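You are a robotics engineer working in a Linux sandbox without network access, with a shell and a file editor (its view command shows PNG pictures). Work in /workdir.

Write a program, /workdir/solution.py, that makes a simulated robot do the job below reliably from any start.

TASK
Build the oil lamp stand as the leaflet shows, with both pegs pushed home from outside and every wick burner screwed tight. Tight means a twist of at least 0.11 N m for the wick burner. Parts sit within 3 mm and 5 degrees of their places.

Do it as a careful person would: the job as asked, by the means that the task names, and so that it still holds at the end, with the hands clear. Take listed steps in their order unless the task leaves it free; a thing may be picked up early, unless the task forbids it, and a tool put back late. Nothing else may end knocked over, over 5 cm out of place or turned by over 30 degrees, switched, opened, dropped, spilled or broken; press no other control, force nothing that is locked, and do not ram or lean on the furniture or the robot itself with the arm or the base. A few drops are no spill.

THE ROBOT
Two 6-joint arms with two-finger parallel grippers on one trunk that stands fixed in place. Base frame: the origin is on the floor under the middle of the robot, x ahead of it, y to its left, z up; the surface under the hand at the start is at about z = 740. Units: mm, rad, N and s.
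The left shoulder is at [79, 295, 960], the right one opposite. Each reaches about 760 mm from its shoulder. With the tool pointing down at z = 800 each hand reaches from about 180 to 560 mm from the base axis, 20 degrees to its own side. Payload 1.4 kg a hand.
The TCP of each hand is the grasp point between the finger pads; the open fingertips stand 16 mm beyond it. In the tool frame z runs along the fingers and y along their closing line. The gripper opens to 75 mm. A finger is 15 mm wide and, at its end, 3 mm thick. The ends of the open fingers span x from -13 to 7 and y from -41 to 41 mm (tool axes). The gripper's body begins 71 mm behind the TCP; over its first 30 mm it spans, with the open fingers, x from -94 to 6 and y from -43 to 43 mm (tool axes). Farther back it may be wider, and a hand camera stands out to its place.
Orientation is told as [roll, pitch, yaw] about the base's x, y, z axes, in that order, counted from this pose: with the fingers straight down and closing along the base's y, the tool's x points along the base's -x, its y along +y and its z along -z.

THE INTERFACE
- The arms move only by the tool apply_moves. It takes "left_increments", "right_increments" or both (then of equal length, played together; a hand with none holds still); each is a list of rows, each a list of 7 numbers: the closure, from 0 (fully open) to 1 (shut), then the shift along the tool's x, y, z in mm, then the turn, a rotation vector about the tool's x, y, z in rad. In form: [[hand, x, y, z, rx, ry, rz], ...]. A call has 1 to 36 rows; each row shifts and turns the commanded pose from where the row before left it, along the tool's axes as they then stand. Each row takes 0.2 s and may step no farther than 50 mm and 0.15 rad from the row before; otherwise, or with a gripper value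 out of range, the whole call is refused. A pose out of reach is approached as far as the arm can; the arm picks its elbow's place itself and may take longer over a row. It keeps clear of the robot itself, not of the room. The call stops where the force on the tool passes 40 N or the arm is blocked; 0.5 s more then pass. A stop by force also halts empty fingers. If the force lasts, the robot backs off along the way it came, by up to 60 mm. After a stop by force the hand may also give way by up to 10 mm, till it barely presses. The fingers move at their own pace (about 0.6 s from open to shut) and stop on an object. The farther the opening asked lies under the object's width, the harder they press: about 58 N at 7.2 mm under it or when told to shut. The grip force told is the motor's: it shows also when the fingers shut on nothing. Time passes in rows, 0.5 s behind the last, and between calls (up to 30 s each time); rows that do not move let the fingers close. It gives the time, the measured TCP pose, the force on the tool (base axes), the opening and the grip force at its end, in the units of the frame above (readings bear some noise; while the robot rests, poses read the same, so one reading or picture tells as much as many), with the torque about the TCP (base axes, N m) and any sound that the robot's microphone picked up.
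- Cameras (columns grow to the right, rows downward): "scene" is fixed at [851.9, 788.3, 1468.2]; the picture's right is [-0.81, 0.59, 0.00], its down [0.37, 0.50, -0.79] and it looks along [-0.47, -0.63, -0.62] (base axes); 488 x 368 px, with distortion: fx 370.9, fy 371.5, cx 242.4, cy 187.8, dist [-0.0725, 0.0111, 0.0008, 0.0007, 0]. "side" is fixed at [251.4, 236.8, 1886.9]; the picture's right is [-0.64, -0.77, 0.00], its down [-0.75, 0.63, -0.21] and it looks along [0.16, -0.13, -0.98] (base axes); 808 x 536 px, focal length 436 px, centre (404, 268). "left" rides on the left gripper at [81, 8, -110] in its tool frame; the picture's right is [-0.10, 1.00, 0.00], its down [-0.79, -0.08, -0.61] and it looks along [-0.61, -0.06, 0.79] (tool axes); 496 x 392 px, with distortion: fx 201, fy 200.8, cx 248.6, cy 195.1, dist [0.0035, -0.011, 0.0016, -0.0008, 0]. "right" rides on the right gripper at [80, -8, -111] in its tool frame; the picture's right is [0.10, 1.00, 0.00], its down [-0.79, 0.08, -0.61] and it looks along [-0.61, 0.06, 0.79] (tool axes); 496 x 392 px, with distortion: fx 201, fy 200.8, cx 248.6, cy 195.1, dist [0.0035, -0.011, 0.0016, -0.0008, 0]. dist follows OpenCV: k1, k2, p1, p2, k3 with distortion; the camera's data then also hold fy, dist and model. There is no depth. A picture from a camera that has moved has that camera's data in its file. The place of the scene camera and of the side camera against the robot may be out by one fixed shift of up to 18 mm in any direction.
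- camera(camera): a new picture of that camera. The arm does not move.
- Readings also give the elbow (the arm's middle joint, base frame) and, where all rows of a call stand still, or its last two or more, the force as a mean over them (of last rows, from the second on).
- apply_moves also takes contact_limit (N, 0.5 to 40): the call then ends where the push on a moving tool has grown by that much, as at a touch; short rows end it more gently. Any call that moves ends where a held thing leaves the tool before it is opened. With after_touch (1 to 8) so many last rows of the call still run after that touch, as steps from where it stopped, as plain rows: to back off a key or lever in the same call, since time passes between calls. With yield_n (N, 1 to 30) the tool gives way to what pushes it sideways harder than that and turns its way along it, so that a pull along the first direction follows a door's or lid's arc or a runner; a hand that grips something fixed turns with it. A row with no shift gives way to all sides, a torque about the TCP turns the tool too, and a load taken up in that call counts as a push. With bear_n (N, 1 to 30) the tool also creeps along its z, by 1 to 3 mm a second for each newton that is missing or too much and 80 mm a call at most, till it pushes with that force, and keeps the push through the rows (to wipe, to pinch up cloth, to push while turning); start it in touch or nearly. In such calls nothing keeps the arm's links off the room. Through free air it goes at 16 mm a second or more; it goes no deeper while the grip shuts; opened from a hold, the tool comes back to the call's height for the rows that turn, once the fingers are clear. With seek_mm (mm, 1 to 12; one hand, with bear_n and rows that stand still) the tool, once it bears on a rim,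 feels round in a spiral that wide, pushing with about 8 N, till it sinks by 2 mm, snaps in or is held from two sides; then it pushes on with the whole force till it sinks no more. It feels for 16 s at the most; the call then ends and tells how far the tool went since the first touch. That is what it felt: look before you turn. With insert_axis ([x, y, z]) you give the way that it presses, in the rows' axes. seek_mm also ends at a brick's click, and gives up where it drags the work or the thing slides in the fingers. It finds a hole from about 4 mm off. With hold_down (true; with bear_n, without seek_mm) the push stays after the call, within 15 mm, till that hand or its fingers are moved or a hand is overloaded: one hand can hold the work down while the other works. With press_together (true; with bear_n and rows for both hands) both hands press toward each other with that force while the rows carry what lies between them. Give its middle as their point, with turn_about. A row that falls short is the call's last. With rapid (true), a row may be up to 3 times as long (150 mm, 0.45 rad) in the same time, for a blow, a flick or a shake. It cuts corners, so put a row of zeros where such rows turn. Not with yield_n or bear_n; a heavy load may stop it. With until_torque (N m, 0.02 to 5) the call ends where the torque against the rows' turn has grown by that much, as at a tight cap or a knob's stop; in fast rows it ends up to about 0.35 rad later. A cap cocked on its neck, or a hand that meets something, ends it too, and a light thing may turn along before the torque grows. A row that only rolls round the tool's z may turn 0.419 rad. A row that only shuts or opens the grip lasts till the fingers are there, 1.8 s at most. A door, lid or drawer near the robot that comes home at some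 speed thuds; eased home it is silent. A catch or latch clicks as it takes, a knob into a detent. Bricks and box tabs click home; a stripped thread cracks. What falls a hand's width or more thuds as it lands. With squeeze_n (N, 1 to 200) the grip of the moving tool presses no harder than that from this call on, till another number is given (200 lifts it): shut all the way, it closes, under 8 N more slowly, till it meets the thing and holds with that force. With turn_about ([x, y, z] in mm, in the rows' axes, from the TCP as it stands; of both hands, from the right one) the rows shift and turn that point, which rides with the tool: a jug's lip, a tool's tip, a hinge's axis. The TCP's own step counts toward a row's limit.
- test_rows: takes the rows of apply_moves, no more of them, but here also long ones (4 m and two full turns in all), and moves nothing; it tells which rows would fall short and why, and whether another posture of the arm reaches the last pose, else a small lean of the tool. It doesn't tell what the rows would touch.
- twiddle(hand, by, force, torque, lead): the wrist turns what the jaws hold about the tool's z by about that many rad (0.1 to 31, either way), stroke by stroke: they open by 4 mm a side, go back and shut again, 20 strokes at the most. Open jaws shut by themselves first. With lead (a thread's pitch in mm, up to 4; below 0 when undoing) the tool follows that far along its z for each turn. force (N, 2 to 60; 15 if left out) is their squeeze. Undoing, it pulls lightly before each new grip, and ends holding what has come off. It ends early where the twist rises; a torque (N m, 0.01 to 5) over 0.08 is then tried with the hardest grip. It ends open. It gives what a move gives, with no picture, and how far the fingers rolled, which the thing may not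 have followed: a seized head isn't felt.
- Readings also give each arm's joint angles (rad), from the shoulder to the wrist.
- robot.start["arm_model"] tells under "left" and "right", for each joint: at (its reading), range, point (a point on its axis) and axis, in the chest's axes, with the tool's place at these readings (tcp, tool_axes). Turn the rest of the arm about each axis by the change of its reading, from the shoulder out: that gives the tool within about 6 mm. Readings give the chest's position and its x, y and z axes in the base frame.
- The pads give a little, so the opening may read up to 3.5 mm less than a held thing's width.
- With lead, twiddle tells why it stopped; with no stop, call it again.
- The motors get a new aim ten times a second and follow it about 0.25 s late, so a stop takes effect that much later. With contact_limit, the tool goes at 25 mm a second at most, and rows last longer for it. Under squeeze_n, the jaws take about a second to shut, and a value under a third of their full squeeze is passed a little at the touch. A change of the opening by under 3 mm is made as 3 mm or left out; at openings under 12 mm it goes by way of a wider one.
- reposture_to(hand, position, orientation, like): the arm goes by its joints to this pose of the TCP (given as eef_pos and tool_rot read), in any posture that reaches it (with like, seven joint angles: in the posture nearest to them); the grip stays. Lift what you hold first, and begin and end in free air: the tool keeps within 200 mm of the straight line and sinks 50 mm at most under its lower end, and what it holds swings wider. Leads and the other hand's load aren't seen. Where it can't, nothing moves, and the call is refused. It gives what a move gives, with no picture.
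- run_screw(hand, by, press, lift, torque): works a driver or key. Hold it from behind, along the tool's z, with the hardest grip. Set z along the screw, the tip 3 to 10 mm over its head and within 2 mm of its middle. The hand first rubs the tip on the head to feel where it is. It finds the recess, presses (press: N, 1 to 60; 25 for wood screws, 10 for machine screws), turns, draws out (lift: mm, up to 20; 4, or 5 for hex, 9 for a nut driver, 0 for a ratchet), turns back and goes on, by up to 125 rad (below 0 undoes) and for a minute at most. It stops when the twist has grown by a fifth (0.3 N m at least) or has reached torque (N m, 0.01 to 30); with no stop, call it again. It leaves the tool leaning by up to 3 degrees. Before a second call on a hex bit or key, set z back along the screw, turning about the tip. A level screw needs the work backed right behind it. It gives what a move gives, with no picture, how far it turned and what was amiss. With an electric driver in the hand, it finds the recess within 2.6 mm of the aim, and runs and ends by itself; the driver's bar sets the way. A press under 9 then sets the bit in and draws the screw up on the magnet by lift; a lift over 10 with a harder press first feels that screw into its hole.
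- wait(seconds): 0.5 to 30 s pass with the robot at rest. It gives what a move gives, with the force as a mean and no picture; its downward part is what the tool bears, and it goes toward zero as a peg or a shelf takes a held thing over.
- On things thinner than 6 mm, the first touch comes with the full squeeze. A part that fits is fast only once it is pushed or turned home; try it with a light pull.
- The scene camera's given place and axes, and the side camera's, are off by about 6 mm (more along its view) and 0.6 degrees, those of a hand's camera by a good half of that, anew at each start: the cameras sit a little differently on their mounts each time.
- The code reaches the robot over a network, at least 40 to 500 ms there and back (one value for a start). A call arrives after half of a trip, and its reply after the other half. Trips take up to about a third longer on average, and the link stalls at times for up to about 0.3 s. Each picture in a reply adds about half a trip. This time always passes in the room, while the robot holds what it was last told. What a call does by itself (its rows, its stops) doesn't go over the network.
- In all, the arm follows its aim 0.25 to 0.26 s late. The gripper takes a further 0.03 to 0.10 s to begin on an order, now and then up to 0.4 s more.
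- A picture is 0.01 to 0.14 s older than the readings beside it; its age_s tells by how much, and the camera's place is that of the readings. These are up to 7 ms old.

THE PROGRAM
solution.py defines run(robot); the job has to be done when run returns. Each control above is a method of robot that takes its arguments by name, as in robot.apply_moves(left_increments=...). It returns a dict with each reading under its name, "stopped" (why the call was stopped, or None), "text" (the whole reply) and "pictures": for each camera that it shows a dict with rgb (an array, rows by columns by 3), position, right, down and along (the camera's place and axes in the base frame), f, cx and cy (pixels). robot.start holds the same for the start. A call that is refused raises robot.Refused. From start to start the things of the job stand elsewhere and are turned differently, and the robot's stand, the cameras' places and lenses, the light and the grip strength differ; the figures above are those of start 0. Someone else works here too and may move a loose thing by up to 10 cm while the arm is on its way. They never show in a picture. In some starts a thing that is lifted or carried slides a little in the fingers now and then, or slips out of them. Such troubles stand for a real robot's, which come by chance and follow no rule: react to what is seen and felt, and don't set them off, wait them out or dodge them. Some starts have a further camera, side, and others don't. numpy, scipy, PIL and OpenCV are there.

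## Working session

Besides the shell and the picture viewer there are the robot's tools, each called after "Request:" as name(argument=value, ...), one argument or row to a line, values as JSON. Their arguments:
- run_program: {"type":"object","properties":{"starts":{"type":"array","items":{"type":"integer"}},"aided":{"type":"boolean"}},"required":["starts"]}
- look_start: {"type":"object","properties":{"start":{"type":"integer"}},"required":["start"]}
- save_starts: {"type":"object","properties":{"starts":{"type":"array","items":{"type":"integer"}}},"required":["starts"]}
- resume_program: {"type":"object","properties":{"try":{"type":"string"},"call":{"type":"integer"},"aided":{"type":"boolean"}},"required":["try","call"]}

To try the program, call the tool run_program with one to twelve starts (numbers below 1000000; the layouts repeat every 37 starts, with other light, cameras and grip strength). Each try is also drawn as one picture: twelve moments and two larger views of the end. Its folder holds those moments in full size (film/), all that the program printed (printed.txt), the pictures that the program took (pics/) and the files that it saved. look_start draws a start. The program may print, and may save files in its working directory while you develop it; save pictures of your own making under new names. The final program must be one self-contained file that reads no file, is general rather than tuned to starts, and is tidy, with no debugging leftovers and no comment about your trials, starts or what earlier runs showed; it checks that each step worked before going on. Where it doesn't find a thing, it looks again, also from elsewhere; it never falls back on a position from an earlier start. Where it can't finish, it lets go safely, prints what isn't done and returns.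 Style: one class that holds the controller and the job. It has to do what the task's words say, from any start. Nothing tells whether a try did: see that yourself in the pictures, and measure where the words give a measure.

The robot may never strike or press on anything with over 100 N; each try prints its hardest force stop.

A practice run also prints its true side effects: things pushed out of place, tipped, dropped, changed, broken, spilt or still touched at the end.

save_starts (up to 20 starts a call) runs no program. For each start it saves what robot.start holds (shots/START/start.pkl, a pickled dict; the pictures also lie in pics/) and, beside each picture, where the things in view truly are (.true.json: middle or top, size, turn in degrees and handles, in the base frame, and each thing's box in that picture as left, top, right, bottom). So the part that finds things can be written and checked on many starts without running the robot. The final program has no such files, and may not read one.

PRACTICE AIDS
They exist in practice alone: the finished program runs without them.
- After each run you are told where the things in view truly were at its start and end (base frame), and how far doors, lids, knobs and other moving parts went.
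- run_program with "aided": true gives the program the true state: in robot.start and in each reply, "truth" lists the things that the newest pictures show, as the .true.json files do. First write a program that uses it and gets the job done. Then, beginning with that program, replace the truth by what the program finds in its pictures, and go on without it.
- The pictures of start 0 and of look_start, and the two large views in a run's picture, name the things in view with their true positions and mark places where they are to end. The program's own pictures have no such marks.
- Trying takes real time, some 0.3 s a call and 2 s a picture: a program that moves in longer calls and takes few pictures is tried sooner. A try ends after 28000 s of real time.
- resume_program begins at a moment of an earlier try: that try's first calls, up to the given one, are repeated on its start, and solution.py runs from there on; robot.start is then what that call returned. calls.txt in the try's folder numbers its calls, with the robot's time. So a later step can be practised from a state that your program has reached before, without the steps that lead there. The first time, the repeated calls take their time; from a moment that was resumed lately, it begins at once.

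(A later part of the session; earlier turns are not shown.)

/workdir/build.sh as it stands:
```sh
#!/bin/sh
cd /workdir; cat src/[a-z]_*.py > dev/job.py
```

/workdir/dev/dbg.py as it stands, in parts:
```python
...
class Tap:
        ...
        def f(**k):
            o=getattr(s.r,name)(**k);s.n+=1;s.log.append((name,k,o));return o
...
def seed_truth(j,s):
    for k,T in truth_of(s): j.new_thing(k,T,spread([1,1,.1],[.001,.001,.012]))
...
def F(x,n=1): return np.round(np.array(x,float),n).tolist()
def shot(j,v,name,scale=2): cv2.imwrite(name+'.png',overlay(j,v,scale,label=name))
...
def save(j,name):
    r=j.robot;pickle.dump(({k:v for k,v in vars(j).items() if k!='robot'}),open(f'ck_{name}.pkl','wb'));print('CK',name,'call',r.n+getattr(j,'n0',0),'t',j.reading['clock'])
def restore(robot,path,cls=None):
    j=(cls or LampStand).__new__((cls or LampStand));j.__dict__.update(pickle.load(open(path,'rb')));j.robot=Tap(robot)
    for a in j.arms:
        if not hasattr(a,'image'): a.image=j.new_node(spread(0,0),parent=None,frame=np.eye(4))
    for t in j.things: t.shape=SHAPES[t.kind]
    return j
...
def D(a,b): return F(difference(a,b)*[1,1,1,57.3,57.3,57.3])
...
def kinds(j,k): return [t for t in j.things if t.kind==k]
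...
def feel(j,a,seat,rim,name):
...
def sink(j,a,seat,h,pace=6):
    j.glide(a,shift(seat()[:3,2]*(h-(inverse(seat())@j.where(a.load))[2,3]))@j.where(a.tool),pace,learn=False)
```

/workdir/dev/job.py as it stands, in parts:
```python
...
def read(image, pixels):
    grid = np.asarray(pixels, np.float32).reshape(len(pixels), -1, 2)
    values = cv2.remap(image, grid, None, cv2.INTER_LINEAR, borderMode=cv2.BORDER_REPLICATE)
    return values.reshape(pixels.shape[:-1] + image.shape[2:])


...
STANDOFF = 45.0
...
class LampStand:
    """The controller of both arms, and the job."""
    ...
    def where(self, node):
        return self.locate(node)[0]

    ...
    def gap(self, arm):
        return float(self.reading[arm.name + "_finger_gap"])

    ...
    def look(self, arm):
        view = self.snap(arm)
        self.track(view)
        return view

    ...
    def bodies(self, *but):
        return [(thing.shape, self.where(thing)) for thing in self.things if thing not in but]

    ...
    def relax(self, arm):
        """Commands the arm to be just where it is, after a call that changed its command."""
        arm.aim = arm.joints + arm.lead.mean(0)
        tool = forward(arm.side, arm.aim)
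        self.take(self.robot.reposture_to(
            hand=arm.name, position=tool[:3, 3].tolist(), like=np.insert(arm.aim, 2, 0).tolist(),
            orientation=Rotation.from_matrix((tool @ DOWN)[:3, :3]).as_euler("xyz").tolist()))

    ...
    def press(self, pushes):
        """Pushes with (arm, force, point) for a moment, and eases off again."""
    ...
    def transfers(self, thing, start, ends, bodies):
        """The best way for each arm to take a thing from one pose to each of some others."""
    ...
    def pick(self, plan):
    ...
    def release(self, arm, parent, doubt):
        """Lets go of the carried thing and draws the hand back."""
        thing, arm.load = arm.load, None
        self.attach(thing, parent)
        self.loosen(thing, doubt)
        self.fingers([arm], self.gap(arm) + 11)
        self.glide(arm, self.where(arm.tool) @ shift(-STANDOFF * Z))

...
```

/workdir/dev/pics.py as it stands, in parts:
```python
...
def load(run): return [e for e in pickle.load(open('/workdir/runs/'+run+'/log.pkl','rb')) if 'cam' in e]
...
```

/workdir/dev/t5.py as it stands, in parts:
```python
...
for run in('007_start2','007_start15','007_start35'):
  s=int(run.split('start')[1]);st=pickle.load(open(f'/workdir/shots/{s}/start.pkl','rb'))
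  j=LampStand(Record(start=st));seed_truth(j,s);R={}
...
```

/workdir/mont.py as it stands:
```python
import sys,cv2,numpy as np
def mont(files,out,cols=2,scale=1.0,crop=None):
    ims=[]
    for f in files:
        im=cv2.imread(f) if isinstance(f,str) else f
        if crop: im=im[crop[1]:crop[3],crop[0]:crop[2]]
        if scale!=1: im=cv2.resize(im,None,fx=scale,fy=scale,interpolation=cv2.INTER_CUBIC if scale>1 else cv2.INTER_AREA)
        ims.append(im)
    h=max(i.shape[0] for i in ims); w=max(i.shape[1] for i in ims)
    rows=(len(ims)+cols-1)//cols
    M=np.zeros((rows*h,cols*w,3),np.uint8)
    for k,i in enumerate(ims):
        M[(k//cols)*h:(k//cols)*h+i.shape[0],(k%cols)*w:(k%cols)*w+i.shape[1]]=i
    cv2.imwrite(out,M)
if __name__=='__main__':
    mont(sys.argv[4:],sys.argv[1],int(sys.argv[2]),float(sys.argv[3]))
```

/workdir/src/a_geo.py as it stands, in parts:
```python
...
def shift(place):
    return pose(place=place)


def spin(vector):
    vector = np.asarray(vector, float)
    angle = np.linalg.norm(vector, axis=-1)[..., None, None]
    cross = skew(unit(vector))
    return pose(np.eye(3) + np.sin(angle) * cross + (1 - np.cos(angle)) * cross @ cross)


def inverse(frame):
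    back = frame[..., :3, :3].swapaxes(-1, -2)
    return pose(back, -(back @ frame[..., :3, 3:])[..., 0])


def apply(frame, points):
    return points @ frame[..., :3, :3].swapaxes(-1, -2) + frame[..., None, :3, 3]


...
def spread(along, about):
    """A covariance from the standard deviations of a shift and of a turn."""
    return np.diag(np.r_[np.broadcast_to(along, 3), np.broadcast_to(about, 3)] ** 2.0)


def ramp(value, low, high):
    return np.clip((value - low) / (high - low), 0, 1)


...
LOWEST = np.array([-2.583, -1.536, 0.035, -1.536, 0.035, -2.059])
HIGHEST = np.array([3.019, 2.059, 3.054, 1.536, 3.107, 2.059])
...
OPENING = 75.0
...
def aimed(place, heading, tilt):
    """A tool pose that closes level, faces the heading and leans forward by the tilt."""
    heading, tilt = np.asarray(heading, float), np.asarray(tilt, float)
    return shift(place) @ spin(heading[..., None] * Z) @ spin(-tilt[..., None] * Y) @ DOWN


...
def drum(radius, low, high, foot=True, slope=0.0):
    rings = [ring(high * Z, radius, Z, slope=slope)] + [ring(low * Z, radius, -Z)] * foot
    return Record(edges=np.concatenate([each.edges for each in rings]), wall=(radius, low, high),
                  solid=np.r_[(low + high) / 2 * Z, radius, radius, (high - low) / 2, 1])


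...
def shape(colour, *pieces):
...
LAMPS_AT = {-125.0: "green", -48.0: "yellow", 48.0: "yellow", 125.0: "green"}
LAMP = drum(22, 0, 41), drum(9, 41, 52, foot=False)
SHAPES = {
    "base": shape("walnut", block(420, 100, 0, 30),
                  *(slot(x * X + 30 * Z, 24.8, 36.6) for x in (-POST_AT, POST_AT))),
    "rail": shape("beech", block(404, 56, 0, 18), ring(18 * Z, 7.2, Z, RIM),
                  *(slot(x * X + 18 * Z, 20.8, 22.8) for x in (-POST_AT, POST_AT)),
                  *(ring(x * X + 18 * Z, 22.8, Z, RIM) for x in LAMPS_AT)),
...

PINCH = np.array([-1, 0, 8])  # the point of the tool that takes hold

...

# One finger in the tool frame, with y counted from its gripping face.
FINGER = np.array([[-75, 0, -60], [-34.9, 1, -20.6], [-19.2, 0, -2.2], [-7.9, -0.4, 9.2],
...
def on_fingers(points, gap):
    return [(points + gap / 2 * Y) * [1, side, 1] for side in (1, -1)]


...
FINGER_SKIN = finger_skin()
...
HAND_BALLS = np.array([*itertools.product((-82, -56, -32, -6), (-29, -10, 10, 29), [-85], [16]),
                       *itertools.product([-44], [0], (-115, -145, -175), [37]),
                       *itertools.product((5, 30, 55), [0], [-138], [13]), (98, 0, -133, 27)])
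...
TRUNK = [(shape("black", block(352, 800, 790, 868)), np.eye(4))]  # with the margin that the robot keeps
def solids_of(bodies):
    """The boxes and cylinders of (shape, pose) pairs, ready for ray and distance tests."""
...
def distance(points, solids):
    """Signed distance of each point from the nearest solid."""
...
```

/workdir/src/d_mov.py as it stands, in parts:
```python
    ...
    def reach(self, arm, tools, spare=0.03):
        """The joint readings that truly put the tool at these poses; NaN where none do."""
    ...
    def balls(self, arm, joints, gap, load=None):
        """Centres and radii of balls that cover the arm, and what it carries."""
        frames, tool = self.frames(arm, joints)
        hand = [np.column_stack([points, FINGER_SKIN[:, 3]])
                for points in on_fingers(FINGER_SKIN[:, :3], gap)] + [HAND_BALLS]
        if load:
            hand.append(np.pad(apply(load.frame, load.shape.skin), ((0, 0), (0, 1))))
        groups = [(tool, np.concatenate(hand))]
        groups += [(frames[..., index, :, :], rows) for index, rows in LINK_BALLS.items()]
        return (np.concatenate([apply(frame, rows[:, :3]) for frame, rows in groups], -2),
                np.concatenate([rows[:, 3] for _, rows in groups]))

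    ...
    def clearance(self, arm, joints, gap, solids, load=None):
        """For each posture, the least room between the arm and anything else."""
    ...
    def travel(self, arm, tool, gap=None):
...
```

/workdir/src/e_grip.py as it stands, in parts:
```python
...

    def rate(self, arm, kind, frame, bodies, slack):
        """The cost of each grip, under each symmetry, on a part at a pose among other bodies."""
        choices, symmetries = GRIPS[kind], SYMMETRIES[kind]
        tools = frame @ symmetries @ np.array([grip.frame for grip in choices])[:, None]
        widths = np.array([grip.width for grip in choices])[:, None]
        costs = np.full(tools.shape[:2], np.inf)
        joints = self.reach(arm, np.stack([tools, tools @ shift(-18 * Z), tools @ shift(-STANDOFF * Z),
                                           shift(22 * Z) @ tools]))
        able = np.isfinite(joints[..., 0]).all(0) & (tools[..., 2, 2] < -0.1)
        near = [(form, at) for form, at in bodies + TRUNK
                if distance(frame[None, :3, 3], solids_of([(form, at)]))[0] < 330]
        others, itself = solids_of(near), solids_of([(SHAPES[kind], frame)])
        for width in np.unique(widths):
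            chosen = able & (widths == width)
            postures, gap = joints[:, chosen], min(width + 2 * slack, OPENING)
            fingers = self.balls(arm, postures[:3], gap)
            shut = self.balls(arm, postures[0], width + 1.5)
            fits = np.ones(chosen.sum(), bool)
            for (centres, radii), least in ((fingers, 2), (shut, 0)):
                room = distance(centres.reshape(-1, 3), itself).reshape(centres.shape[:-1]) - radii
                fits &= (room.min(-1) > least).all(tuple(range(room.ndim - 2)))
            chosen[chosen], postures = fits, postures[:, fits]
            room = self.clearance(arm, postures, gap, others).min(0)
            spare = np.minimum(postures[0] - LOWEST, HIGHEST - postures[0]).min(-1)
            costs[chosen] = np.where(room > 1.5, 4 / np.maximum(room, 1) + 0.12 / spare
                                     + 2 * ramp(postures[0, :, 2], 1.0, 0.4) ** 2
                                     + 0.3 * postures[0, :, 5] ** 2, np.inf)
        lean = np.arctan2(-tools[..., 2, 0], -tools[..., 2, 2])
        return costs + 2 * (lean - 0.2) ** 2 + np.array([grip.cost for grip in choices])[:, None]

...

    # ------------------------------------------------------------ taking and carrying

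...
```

Request:
resume_program(
  try="022_start27",
  call=443,
)

```text
start 27: the program crashed; ended at 1077 s after 110 calls; force stops 0; side effects: pelita moon is still touched; picture: runs/023_start27/film.png
truly, at the start (base frame, mm): lamp stand base middle [401.0, -47.0, 755.0], turned -90.0 degrees; lamp rail middle [300.0, -20.0, 749.0], turned -92.0 degrees; stand post middle [316.0, 224.0, 796.0], turned -20.0 degrees; locking peg middle [212.0, -50.0, 748.0], turned -75.0 degrees; stand post middle [397.0, -314.0, 796.0], turned 55.0 degrees; locking peg middle [229.0, -229.0, 748.0], turned -103.0 degrees; green oil lamp middle [525.0, 415.0, 766.0], turned 46.0 degrees; glass chimney middle [283.0, 304.0, 771.0], turned -35.0 degrees; yellow oil lamp middle [458.0, 250.0, 766.0], turned 118.0 degrees; glass chimney middle [378.0, 328.0, 771.0], turned 41.0 degrees; yellow oil lamp middle [346.0, -500.0, 766.0], turned 47.0 degrees; glass chimney middle [622.0, -275.0, 771.0], turned 49.0 degrees; green oil lamp middle [332.0, -379.0, 766.0], turned 2.0 degrees; glass chimney middle [524.0, -120.0, 771.0], turned -1.0 degrees; crescent finial middle [288.0, -270.0, 828.0], turned -131.0 degrees; wick burner middle [404.0, 445.0, 757.0], turned -91.0 degrees
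truly, at the end (base frame, mm): lamp stand base middle [401.0, -47.0, 755.0], turned -90.0 degrees; lamp rail middle [401.0, -46.0, 827.0], turned -90.0 degrees; stand post middle [401.0, 131.0, 804.0], turned -90.0 degrees; locking peg middle [212.0, -50.0, 748.0], turned -75.0 degrees; stand post middle [401.0, -225.0, 804.0], turned 90.0 degrees; locking peg middle [401.0, -242.0, 844.0], turned 90.0 degrees; green oil lamp middle [525.0, 415.0, 766.0], turned 46.0 degrees; glass chimney middle [283.0, 304.0, 771.0], turned -35.0 degrees; yellow oil lamp middle [401.0, 3.0, 850.0], turned -77.0 degrees; glass chimney middle [399.0, 3.0, 897.0], turned -15.0 degrees; yellow oil lamp middle [346.0, -500.0, 766.0], turned 47.0 degrees; glass chimney middle [622.0, -275.0, 771.0], turned 49.0 degrees; green oil lamp middle [332.0, -379.0, 766.0], turned 2.0 degrees; glass chimney middle [524.0, -120.0, 771.0], turned -1.0 degrees; crescent finial middle [287.0, -270.0, 850.0], turned -131.0 degrees; wick burner middle [401.0, 3.0, 884.0], turned 46.0 degrees
0 [(-13.3, 0.2, 0.03), (-15.0, -0.9, 0.05), (-9.7, -0.1, 0.07), (-13.6, 0.4, 0.04)]
5 [(-22.8, 4.8, 0.08), (-16.6, 2.2, 0.08), (-18.5, 5.8, 0.13), (-21.8, 3.9, 0.13)]
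12 [(-21.4, 11.6, 0.16), (-19.1, 9.0, 0.09), (-20.0, 11.0, 0.11), (-26.6, 10.1, 0.17)]
19 [(-20.4, 12.3, 0.12), (-27.2, 13.5, 0.2), (-26.6, 13.1, 0.16), (-26.7, 12.0, 0.16)]
26 [(-33.8, 24.8, 0.26), (-33.9, 21.9, 0.26), (-37.8, 22.6, 0.3), (-32.8, 21.4, 0.17)]
33 [(-26.4, 26.1, 0.12), (-33.1, 26.4, 0.23), (-35.3, 24.5, 0.25), (-39.4, 26.4, 0.24)]
CK tw call 503 t 977.5
chimney left 0.8 [-0.17, 0.0, -0.98, 781.73]
gap 37.7 [0.4, -0.0, -0.5, 0.0, -0.0, -0.0]
[-0.1, -1.0, 19.5, -0.1, 0.0, -0.1]
10 [-0.9, -1.7, 9.7, -0.1, 0.2, -0.2] [5.8, -5.6, 1.1]
4 [-1.0, -1.5, 3.5, -0.1, 0.2, -0.1] [3.6, -3.9, -0.1]
-5 [-1.5, -1.7, 0.4, -0.1, 0.1, -0.2] [3.9, -3.6, 6.2]
[-1.3, -1.2, 42.1]
CK chim call 544 t 1057.6
finial right 1.9 [-0.17, -0.0, -0.98, 857.64]
gap 12.8 [-2.1, -0.6, -0.4, 0.3, -0.4, -0.0]
Traceback (most recent call last):
  File "solution.py", line 29, in run
    p,a=grab(fi,seat());st=lambda:seat()@p.left;j.travel(a,j.carrying(a,st()@shift(110*Z)));j.glide(a,j.carrying(a,st()@shift(38*Z)));rel=feel(j,a,st,18,'finial')
                                                ~~~~~~~~^^^^^^^^^^^^^^^^^^^^^^^^^^^^^^^^^^^
  File "/workdir/dev/job.py", line 984, in travel
    raise Setback("out of the %s arm's reach" % arm.name)
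job.Setback: out of the right arm's reach
```

```bash
cd /workdir
cat > solution.py <<'E'
import sys;sys.path.insert(0,'/workdir/dev')
from dbg import *
def run(robot):
    j=restore(robot,'/workdir/runs/023_start27/ck_chim.pkl');j.n0=544
    def grab(t,seat):
        P=j.transfers(t,j.where(t),[seat],j.bodies(t));p=P[0];print(t.kind,p.arm.name,F(p.cost),F(j.where(t)@p.taken@p.grip.frame,2)[2]);j.pick(p);print('gap',j.gap(p.arm),D(t.frame,inverse(p.grip.frame)));return p,p.arm
    fi=kinds(j,'finial')[0];rail=j.things[1];seat=lambda:j.where(rail)@shift(10*Z)
    p,a=grab(fi,seat());st=lambda:j.where(rail)@p.left;rel=feel(j,a,st,18,'finial')
    for h in(6,0,-6): sink(j,a,st,h);print(h,rel(),F(j.reading[a.name+'_force']))
    j.press([(a,-10*Z,j.where(fi)[:3,3])]);print(rel())
    save(j,'finin');j.release(a,rail,spread(1,.02));j.relax(a);shot(j,j.look(a),'fin_d');print(D(fi.frame,np.eye(4)))
E
```

```text
(no output)
```

Request:
resume_program(
  try="023_start27",
  call=544,
)

```text
start 27: the program ran to its end; ended at 1118 s after 32 calls; force stops 0; side effects: none; picture: runs/024_start27/film.png
truly, at the start (base frame, mm): lamp stand base middle [401.0, -47.0, 755.0], turned -90.0 degrees; lamp rail middle [300.0, -20.0, 749.0], turned -92.0 degrees; stand post middle [316.0, 224.0, 796.0], turned -20.0 degrees; locking peg middle [212.0, -50.0, 748.0], turned -75.0 degrees; stand post middle [397.0, -314.0, 796.0], turned 55.0 degrees; locking peg middle [229.0, -229.0, 748.0], turned -103.0 degrees; green oil lamp middle [525.0, 415.0, 766.0], turned 46.0 degrees; glass chimney middle [283.0, 304.0, 771.0], turned -35.0 degrees; yellow oil lamp middle [458.0, 250.0, 766.0], turned 118.0 degrees; glass chimney middle [378.0, 328.0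, 771.0], turned 41.0 degrees; yellow oil lamp middle [346.0, -500.0, 766.0], turned 47.0 degrees; glass chimney middle [622.0, -275.0, 771.0], turned 49.0 degrees; green oil lamp middle [332.0, -379.0, 766.0], turned 2.0 degrees; glass chimney middle [524.0, -120.0, 771.0], turned -1.0 degrees; crescent finial middle [288.0, -270.0, 828.0], turned -131.0 degrees; wick burner middle [404.0, 445.0, 757.0], turned -91.0 degrees
truly, at the end (base frame, mm): lamp stand base middle [401.0, -47.0, 755.0], turned -90.0 degrees; lamp rail middle [401.0, -46.0, 827.0], turned -90.0 degrees; stand post middle [401.0, 131.0, 804.0], turned -90.0 degrees; locking peg middle [212.0, -50.0, 748.0], turned -75.0 degrees; stand post middle [401.0, -225.0, 804.0], turned 90.0 degrees; locking peg middle [401.0, -242.0, 844.0], turned 90.0 degrees; green oil lamp middle [525.0, 415.0, 766.0], turned 46.0 degrees; glass chimney middle [283.0, 304.0, 771.0], turned -35.0 degrees; yellow oil lamp middle [401.0, 2.0, 850.0], turned -78.0 degrees; glass chimney middle [401.0, 2.0, 897.0], turned -14.0 degrees; yellow oil lamp middle [346.0, -500.0, 766.0], turned 47.0 degrees; glass chimney middle [622.0, -275.0, 771.0], turned 49.0 degrees; green oil lamp middle [332.0, -379.0, 766.0], turned 2.0 degrees; glass chimney middle [524.0, -120.0, 771.0], turned -1.0 degrees; crescent finial middle [401.0, -46.0, 912.0], turned -91.0 degrees; wick burner middle [401.0, 2.0, 884.0], turned 46.0 degrees
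finial right 1.9 [-0.17, -0.0, -0.98, 857.64]
gap 12.8 [-1.7, -0.7, -0.2, 0.3, -0.4, -0.1]
finial tap [-0.7, -0.6, 21.3, 0.0, 0.1, 0.1] [-0.0, 0.7, 11.7, -0.1, -0.0, -0.1]
6 [-0.4, 0.7, 8.2, -0.1, -0.0, 0.0] [1.9, 1.4, 1.6]
0 [-0.9, 0.6, 5.5, 0.1, -0.3, 0.0] [4.7, 2.5, 4.1]
-6 [-0.8, 0.6, 4.3, 0.5, -0.8, 0.1] [2.7, 1.7, 5.6]
[-0.6, 0.7, 5.1, 0.7, -1.0, 0.0]
CK finin call 572 t 1111.1
[-1.3, 0.4, 5.1, -0.2, 0.3, 0.2]
```

```bash
cd /workdir
python - <<'E'
s=open('/workdir/src/e_grip.py').read()
old=s[s.index("    def rate("):s.index("    # ------------------------------------------------------------ taking and carrying")]
new='''    def strain(self, joints):
        """A cost for postures near the ends of the joints' travel."""
        spare = np.minimum(joints - LOWEST, HIGHEST - joints).min(-1)
        return 0.12 / spare + 2 * ramp(joints[..., 2], 1.0, 0.4) ** 2 + 0.3 * joints[..., 5] ** 2

    def rate(self, arm, kind, frame, bodies, slack, way_in=22 * Z):
        """The cost of each grip, under each symmetry, on a part at a pose among other bodies."""
        choices = GRIPS[kind]
        tools = frame @ SYMMETRIES[kind] @ np.array([grip.frame for grip in choices])[:, None]
        widths = np.array([grip.width for grip in choices])[:, None]
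        costs = np.full(tools.shape[:2], np.inf)
        joints = self.reach(arm, np.stack([tools, tools @ shift(-18 * Z), tools @ shift(-STANDOFF * Z),
                                           shift(way_in) @ tools]))
        able = np.isfinite(joints[..., 0]).all(0) & (tools[..., 2, 2] < 0.1)
        others = solids_of([(form, at) for form, at in bodies + TRUNK
                            if distance(frame[None, :3, 3], solids_of([(form, at)]))[0] < 330])
        for width in np.unique(widths):
            chosen = able & (widths == width)
            postures = joints[:, chosen]
            room = np.minimum(self.clearance(arm, postures[:3], min(width + 2 * slack, OPENING), others).min(0),
                              self.clearance(arm, postures[::3], width, others).min(0))
            costs[chosen] = np.where(room > 1.5, 4 / np.maximum(room, 1) + self.strain(postures[0]), np.inf)
        lean = np.arctan2(-tools[..., 2, 0], -tools[..., 2, 2])
        return (costs + 2 * (lean - 0.2) ** 2 + 3 * tools[..., 2, 1] ** 2
                + np.array([grip.cost for grip in choices])[:, None])

'''
s=s.replace(old,new)
open('/workdir/src/e_grip.py','w').write(s)

s=open('/workdir/src/a_geo.py').read()
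old=s[s.index("PINCH = np.array"):s.index("# One finger in the tool frame")]
s=s.replace(old,'')
s+='''

# ---------------------------------------------------------------- grips

PINCH = np.array([-1, 0, 8])  # the point of the tool that takes hold


def hand_balls(gap):
    fingers = [np.column_stack([points, FINGER_SKIN[:, 3]]) for points in on_fingers(FINGER_SKIN[:, :3], gap)]
    return np.concatenate([*fingers, HAND_BALLS])


def grips(kind, *families):
    """Tool poses that fit on a part, from rows of the closing line's frame, width, place and cost."""
    result, part = [], solids_of([(SHAPES[kind], np.eye(4))])
    for (turn, width, place, cost), tilt in itertools.product(families, np.radians(range(-180, 180, 10))):
        frame = shift(place) @ spin(np.radians(turn)) @ aimed((0, 0, 0), 0, tilt) @ shift(-PINCH)
        shut, wide = hand_balls(width + 1.5), hand_balls(min(width + 10, OPENING))
        balls = np.concatenate([shut, *(wide + [0, 0, -back, 2] for back in (0, 10, 20, 30))])
        if (distance(apply(frame, balls[:, :3]), part) > balls[:, 3]).all():
            result.append(Record(frame=frame, width=width, cost=cost))
    return result


def turns(count):
    return spin(np.arange(count)[:, None] * 2 * np.pi / count * Z)


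GRIPS = {kind: grips(kind, *families) for kind, families in {
    "rail": [(heading * Z, 56, [-x, 0, 11], heading / 90 + (145 - x) / 50)
             for heading in (0, 180) for x in (145, 120, 95)],
    "post": [(0 * Z, 36, 48 * Z, 0), (90 * Z, 24, 48 * Z, 0), (0 * Z, 22, 88 * Z, 0.6), (90 * Z, 20, 88 * Z, 0.6)],
    "peg": [(0 * Z, 16, [x, 0, z], abs(x) / 5 + (z - 42) / 10) for x in (-3.5, -1.5, 1.5, 3.5) for z in (42, 47)]
           + [(90 * X, 52, 26 * Z, 3)],
    "green": [(0 * Z, 44, 24 * Z, 0), (0 * Z, 44, 32 * Z, 0.4)],
    "burner": [(0 * Z, 30, 10 * Z, 0), (0 * Z, 30, 12.5 * Z, 0.5)],
    "chimney": [(0 * Z, 38, 34 * Z, 0), (0 * Z, 38, 48 * Z, 0.4)],
    "finial": [(heading * Z, 14, z * Z, abs(z - 90) / 60) for heading in range(0, 180, 15) for z in (65, 90, 112)],
}.items()}
GRIPS["yellow"] = GRIPS["green"]
SYMMETRIES = {kind: turns({"post": 2, "finial": 2, "peg": 4, "rail": 2, "base": 2}.get(kind, 24))
              for kind in SHAPES}
'''
s=s.replace("drum(22, 0, 41), drum(9, 41, 52, foot=False)","drum(22, 0, 41.5), drum(9, 41.5, 52, foot=False)")
open('/workdir/src/a_geo.py','w').write(s)
s=open('/workdir/src/d_mov.py').read()
s=s.replace('''        hand = [np.column_stack([points, FINGER_SKIN[:, 3]])
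                for points in on_fingers(FINGER_SKIN[:, :3], gap)] + [HAND_BALLS]
''','''        hand = [hand_balls(gap)]
''')
open('/workdir/src/d_mov.py','w').write(s)
E
./build.sh; cat > dev/f1.py <<'E'
from dbg import *
print({k:len(v) for k,v in GRIPS.items()})
def seats(B):
    R=B@shift(78*Z);S={}
    S['post']=[B@shift([x,0,8]) for x in(-178,178)];S['rail']=[R]
    S['peg']=[B@shift([sg*(178-10),0,104])@spin(sg*np.pi/2*Y) for sg in(-1,1)]
    S['green']=[R@shift([x,0,6]) for x in(-125,125)];S['yellow']=[R@shift([x,0,6]) for x in(-48,48)]
    S['burner']=[R@shift([x,0,54]) for x in LAMPS_AT];S['chimney']=[R@shift([x,0,48]) for x in LAMPS_AT];S['finial']=[R@shift(6*Z)]
    return S
order=['post','rail','peg','green','yellow','burner','chimney','finial']
t0=time.time()
for s in range(37):
    j=LampStand(Record(start=pickle.load(open(f'/workdir/shots/{s}/start.pkl','rb'))));seed_truth(j,s);B=j.where(j.things[0]);S=seats(B);out=[]
    for n,k in enumerate(order):
        built=[(SHAPES['base'],B)]+[(SHAPES[q],f) for q in order[:n] for f in S[q]]
        loose=[t for t in j.things if t.kind in order[n:]]
        lb=lambda but:[(t.shape,t.frame) for t in loose if t is not but]
        L=[[j.rate(a,k,f,built+lb(None)+[(SHAPES[k],g) for g in S[k] if g is not f],5,f[:3,2]*22) for a in j.arms] for f in S[k]]
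        if k=='rail':
            r=j.things[1];up=r.frame if r.frame[:3,0]@B[:3,0]>0 else r.frame@spin(np.pi*Z)
            for i,a in enumerate(j.arms):
                end=int(B[1,0]*a.side>0);c=j.rate(a,k,up,built+lb(r),8)[:,end];l=L[0][i][:,end]
                if (c+l).min()>9: out.append(f'RAIL{a.name[0]} {c.min():.0f}/{l.min():.0f}/{(c+l).min():.0f}')
            continue
        for i,l in enumerate(L):
            if min(x.min() for x in l)>5: out.append(f'SEAT-{k}{i} {min(x.min() for x in l):.0f}')
        for t in kinds(j,k):
            T=[j.rate(a,k,t.frame,built+lb(t),9).min(1) for a in j.arms]
            best=min((T[i]+l[i].min(1)).min() for l in L for i in(0,1))
            if best>9:
                now=min(j.rate(a,k,t.frame,j.bodies(t),9).min() for a in j.arms)
                out.append(f'{k}{F(t.frame[:2,3],0)} {best:.0f} pick {min(x.min() for x in T):.0f} now {now:.0f}'.replace('.0',''))
    print(s,F(B[:2,3],0),'; '.join(out))
print(time.time()-t0)
E
cd dev; python f1.py
```

```text
{'rail': 134, 'post': 114, 'peg': 324, 'green': 72, 'burner': 72, 'chimney': 72, 'finial': 858, 'yellow': 72}
0 [497.0, 5.0] 
1 [402.0, 47.0] peg[178, 133] inf pick inf now inf; peg[220, -112] inf pick inf now inf
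2 [456.0, -8.0] 
3 [477.0, -48.0] 
4 [510.0, -29.0] 
5 [399.0, -67.0] peg[184, 59] inf pick 5 now 5; peg[210, -71] inf pick inf now inf
6 [466.0, -29.0] peg[226, 66] inf pick 2 now 2
7 [494.0, 32.0] yellow[663, 18] inf pick inf now inf
8 [396.0, 112.0] peg[169, 172] inf pick inf now inf; peg[169, 2] inf pick inf now inf
9 [456.0, 70.0] 
10 [436.0, 176.0] 
11 [394.0, 87.0] peg[192, 194] inf pick 5 now 5; peg[212, -50] inf pick inf now inf
12 [419.0, 59.0] peg[178, 48] inf pick inf now inf; peg[216, -22] inf pick inf now inf
13 [460.0, -79.0] 
14 [400.0, 107.0] peg[201, 151] inf pick 5 now 5; peg[218, 106] inf pick 6 now inf
15 [456.0, 20.0] 
16 [397.0, 29.0] peg[201, 49] inf pick inf now inf
17 [413.0, 127.0] peg[205, 193] inf pick 5 now 5; peg[187, 77] inf pick inf now inf
18 [506.0, 170.0] RAILr 1/1/inf
19 [446.0, -57.0] 
20 [454.0, 113.0] 
21 [466.0, 100.0] 
22 [406.0, 20.0] peg[191, -40] inf pick inf now inf; finial[129, -450] inf pick 2 now 2
23 [496.0, 68.0] 
24 [481.0, -2.0] peg[197, 92] inf pick inf now inf
25 [466.0, -38.0] 
26 [566.0, 5.0] post[707, -99] inf pick inf now inf; RAILr 1/inf/inf; SEAT-peg1 6; peg[324, -59] inf pick 2 now 2; yellow[711, -33] inf pick inf now inf
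27 [401.0, -47.0] peg[219, -75] inf pick 5 now 5
28 [410.0, 60.0] peg[176, -11] inf pick inf now inf
29 [506.0, 70.0] 
30 [447.0, 84.0] 
31 [540.0, 67.0] finial[669, 51] inf pick inf now 1
32 [420.0, 68.0] peg[204, 6] inf pick inf now inf
33 [515.0, 12.0] finial[665, 11] inf pick 3 now 2
34 [502.0, -10.0] 
35 [404.0, -7.0] peg[187, 29] inf pick inf now inf
36 [544.0, -66.0] RAILl 1/1/9; green[670, -66] inf pick inf now 2; yellow[765, -354] inf pick inf now inf
290.4213378429413
```

```bash
cd /workdir; ls; cat build.sh; wc -l src/* dev/*.py
```

```text
__pycache__
build.sh
dev
kin0.py
mont.py
pics
runs
shots
solution.py
src
st.py
start0
v
#!/bin/sh
cd /workdir; cat src/[a-z]_*.py > dev/job.py
   403 src/a_geo.py
   205 src/b_see.py
   207 src/c_est.py
   218 src/d_mov.py
   141 src/e_grip.py
    59 dev/ba.py
    43 dev/cal.py
    24 dev/cal2.py
    37 dev/col.py
    17 dev/col2.py
    90 dev/dbg.py
    34 dev/f1.py
    19 dev/fit1.py
  1174 dev/job.py
    52 dev/kin.py
    11 dev/kp.py
    13 dev/pics.py
     8 dev/show.py
    16 dev/t.py
    23 dev/t1.py
    44 dev/t2.py
    21 dev/t3.py
    12 dev/t4.py
    21 dev/t5.py
    22 dev/tri.py
   179 dev/vis0.py
    42 dev/x.py
  3135 total
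```

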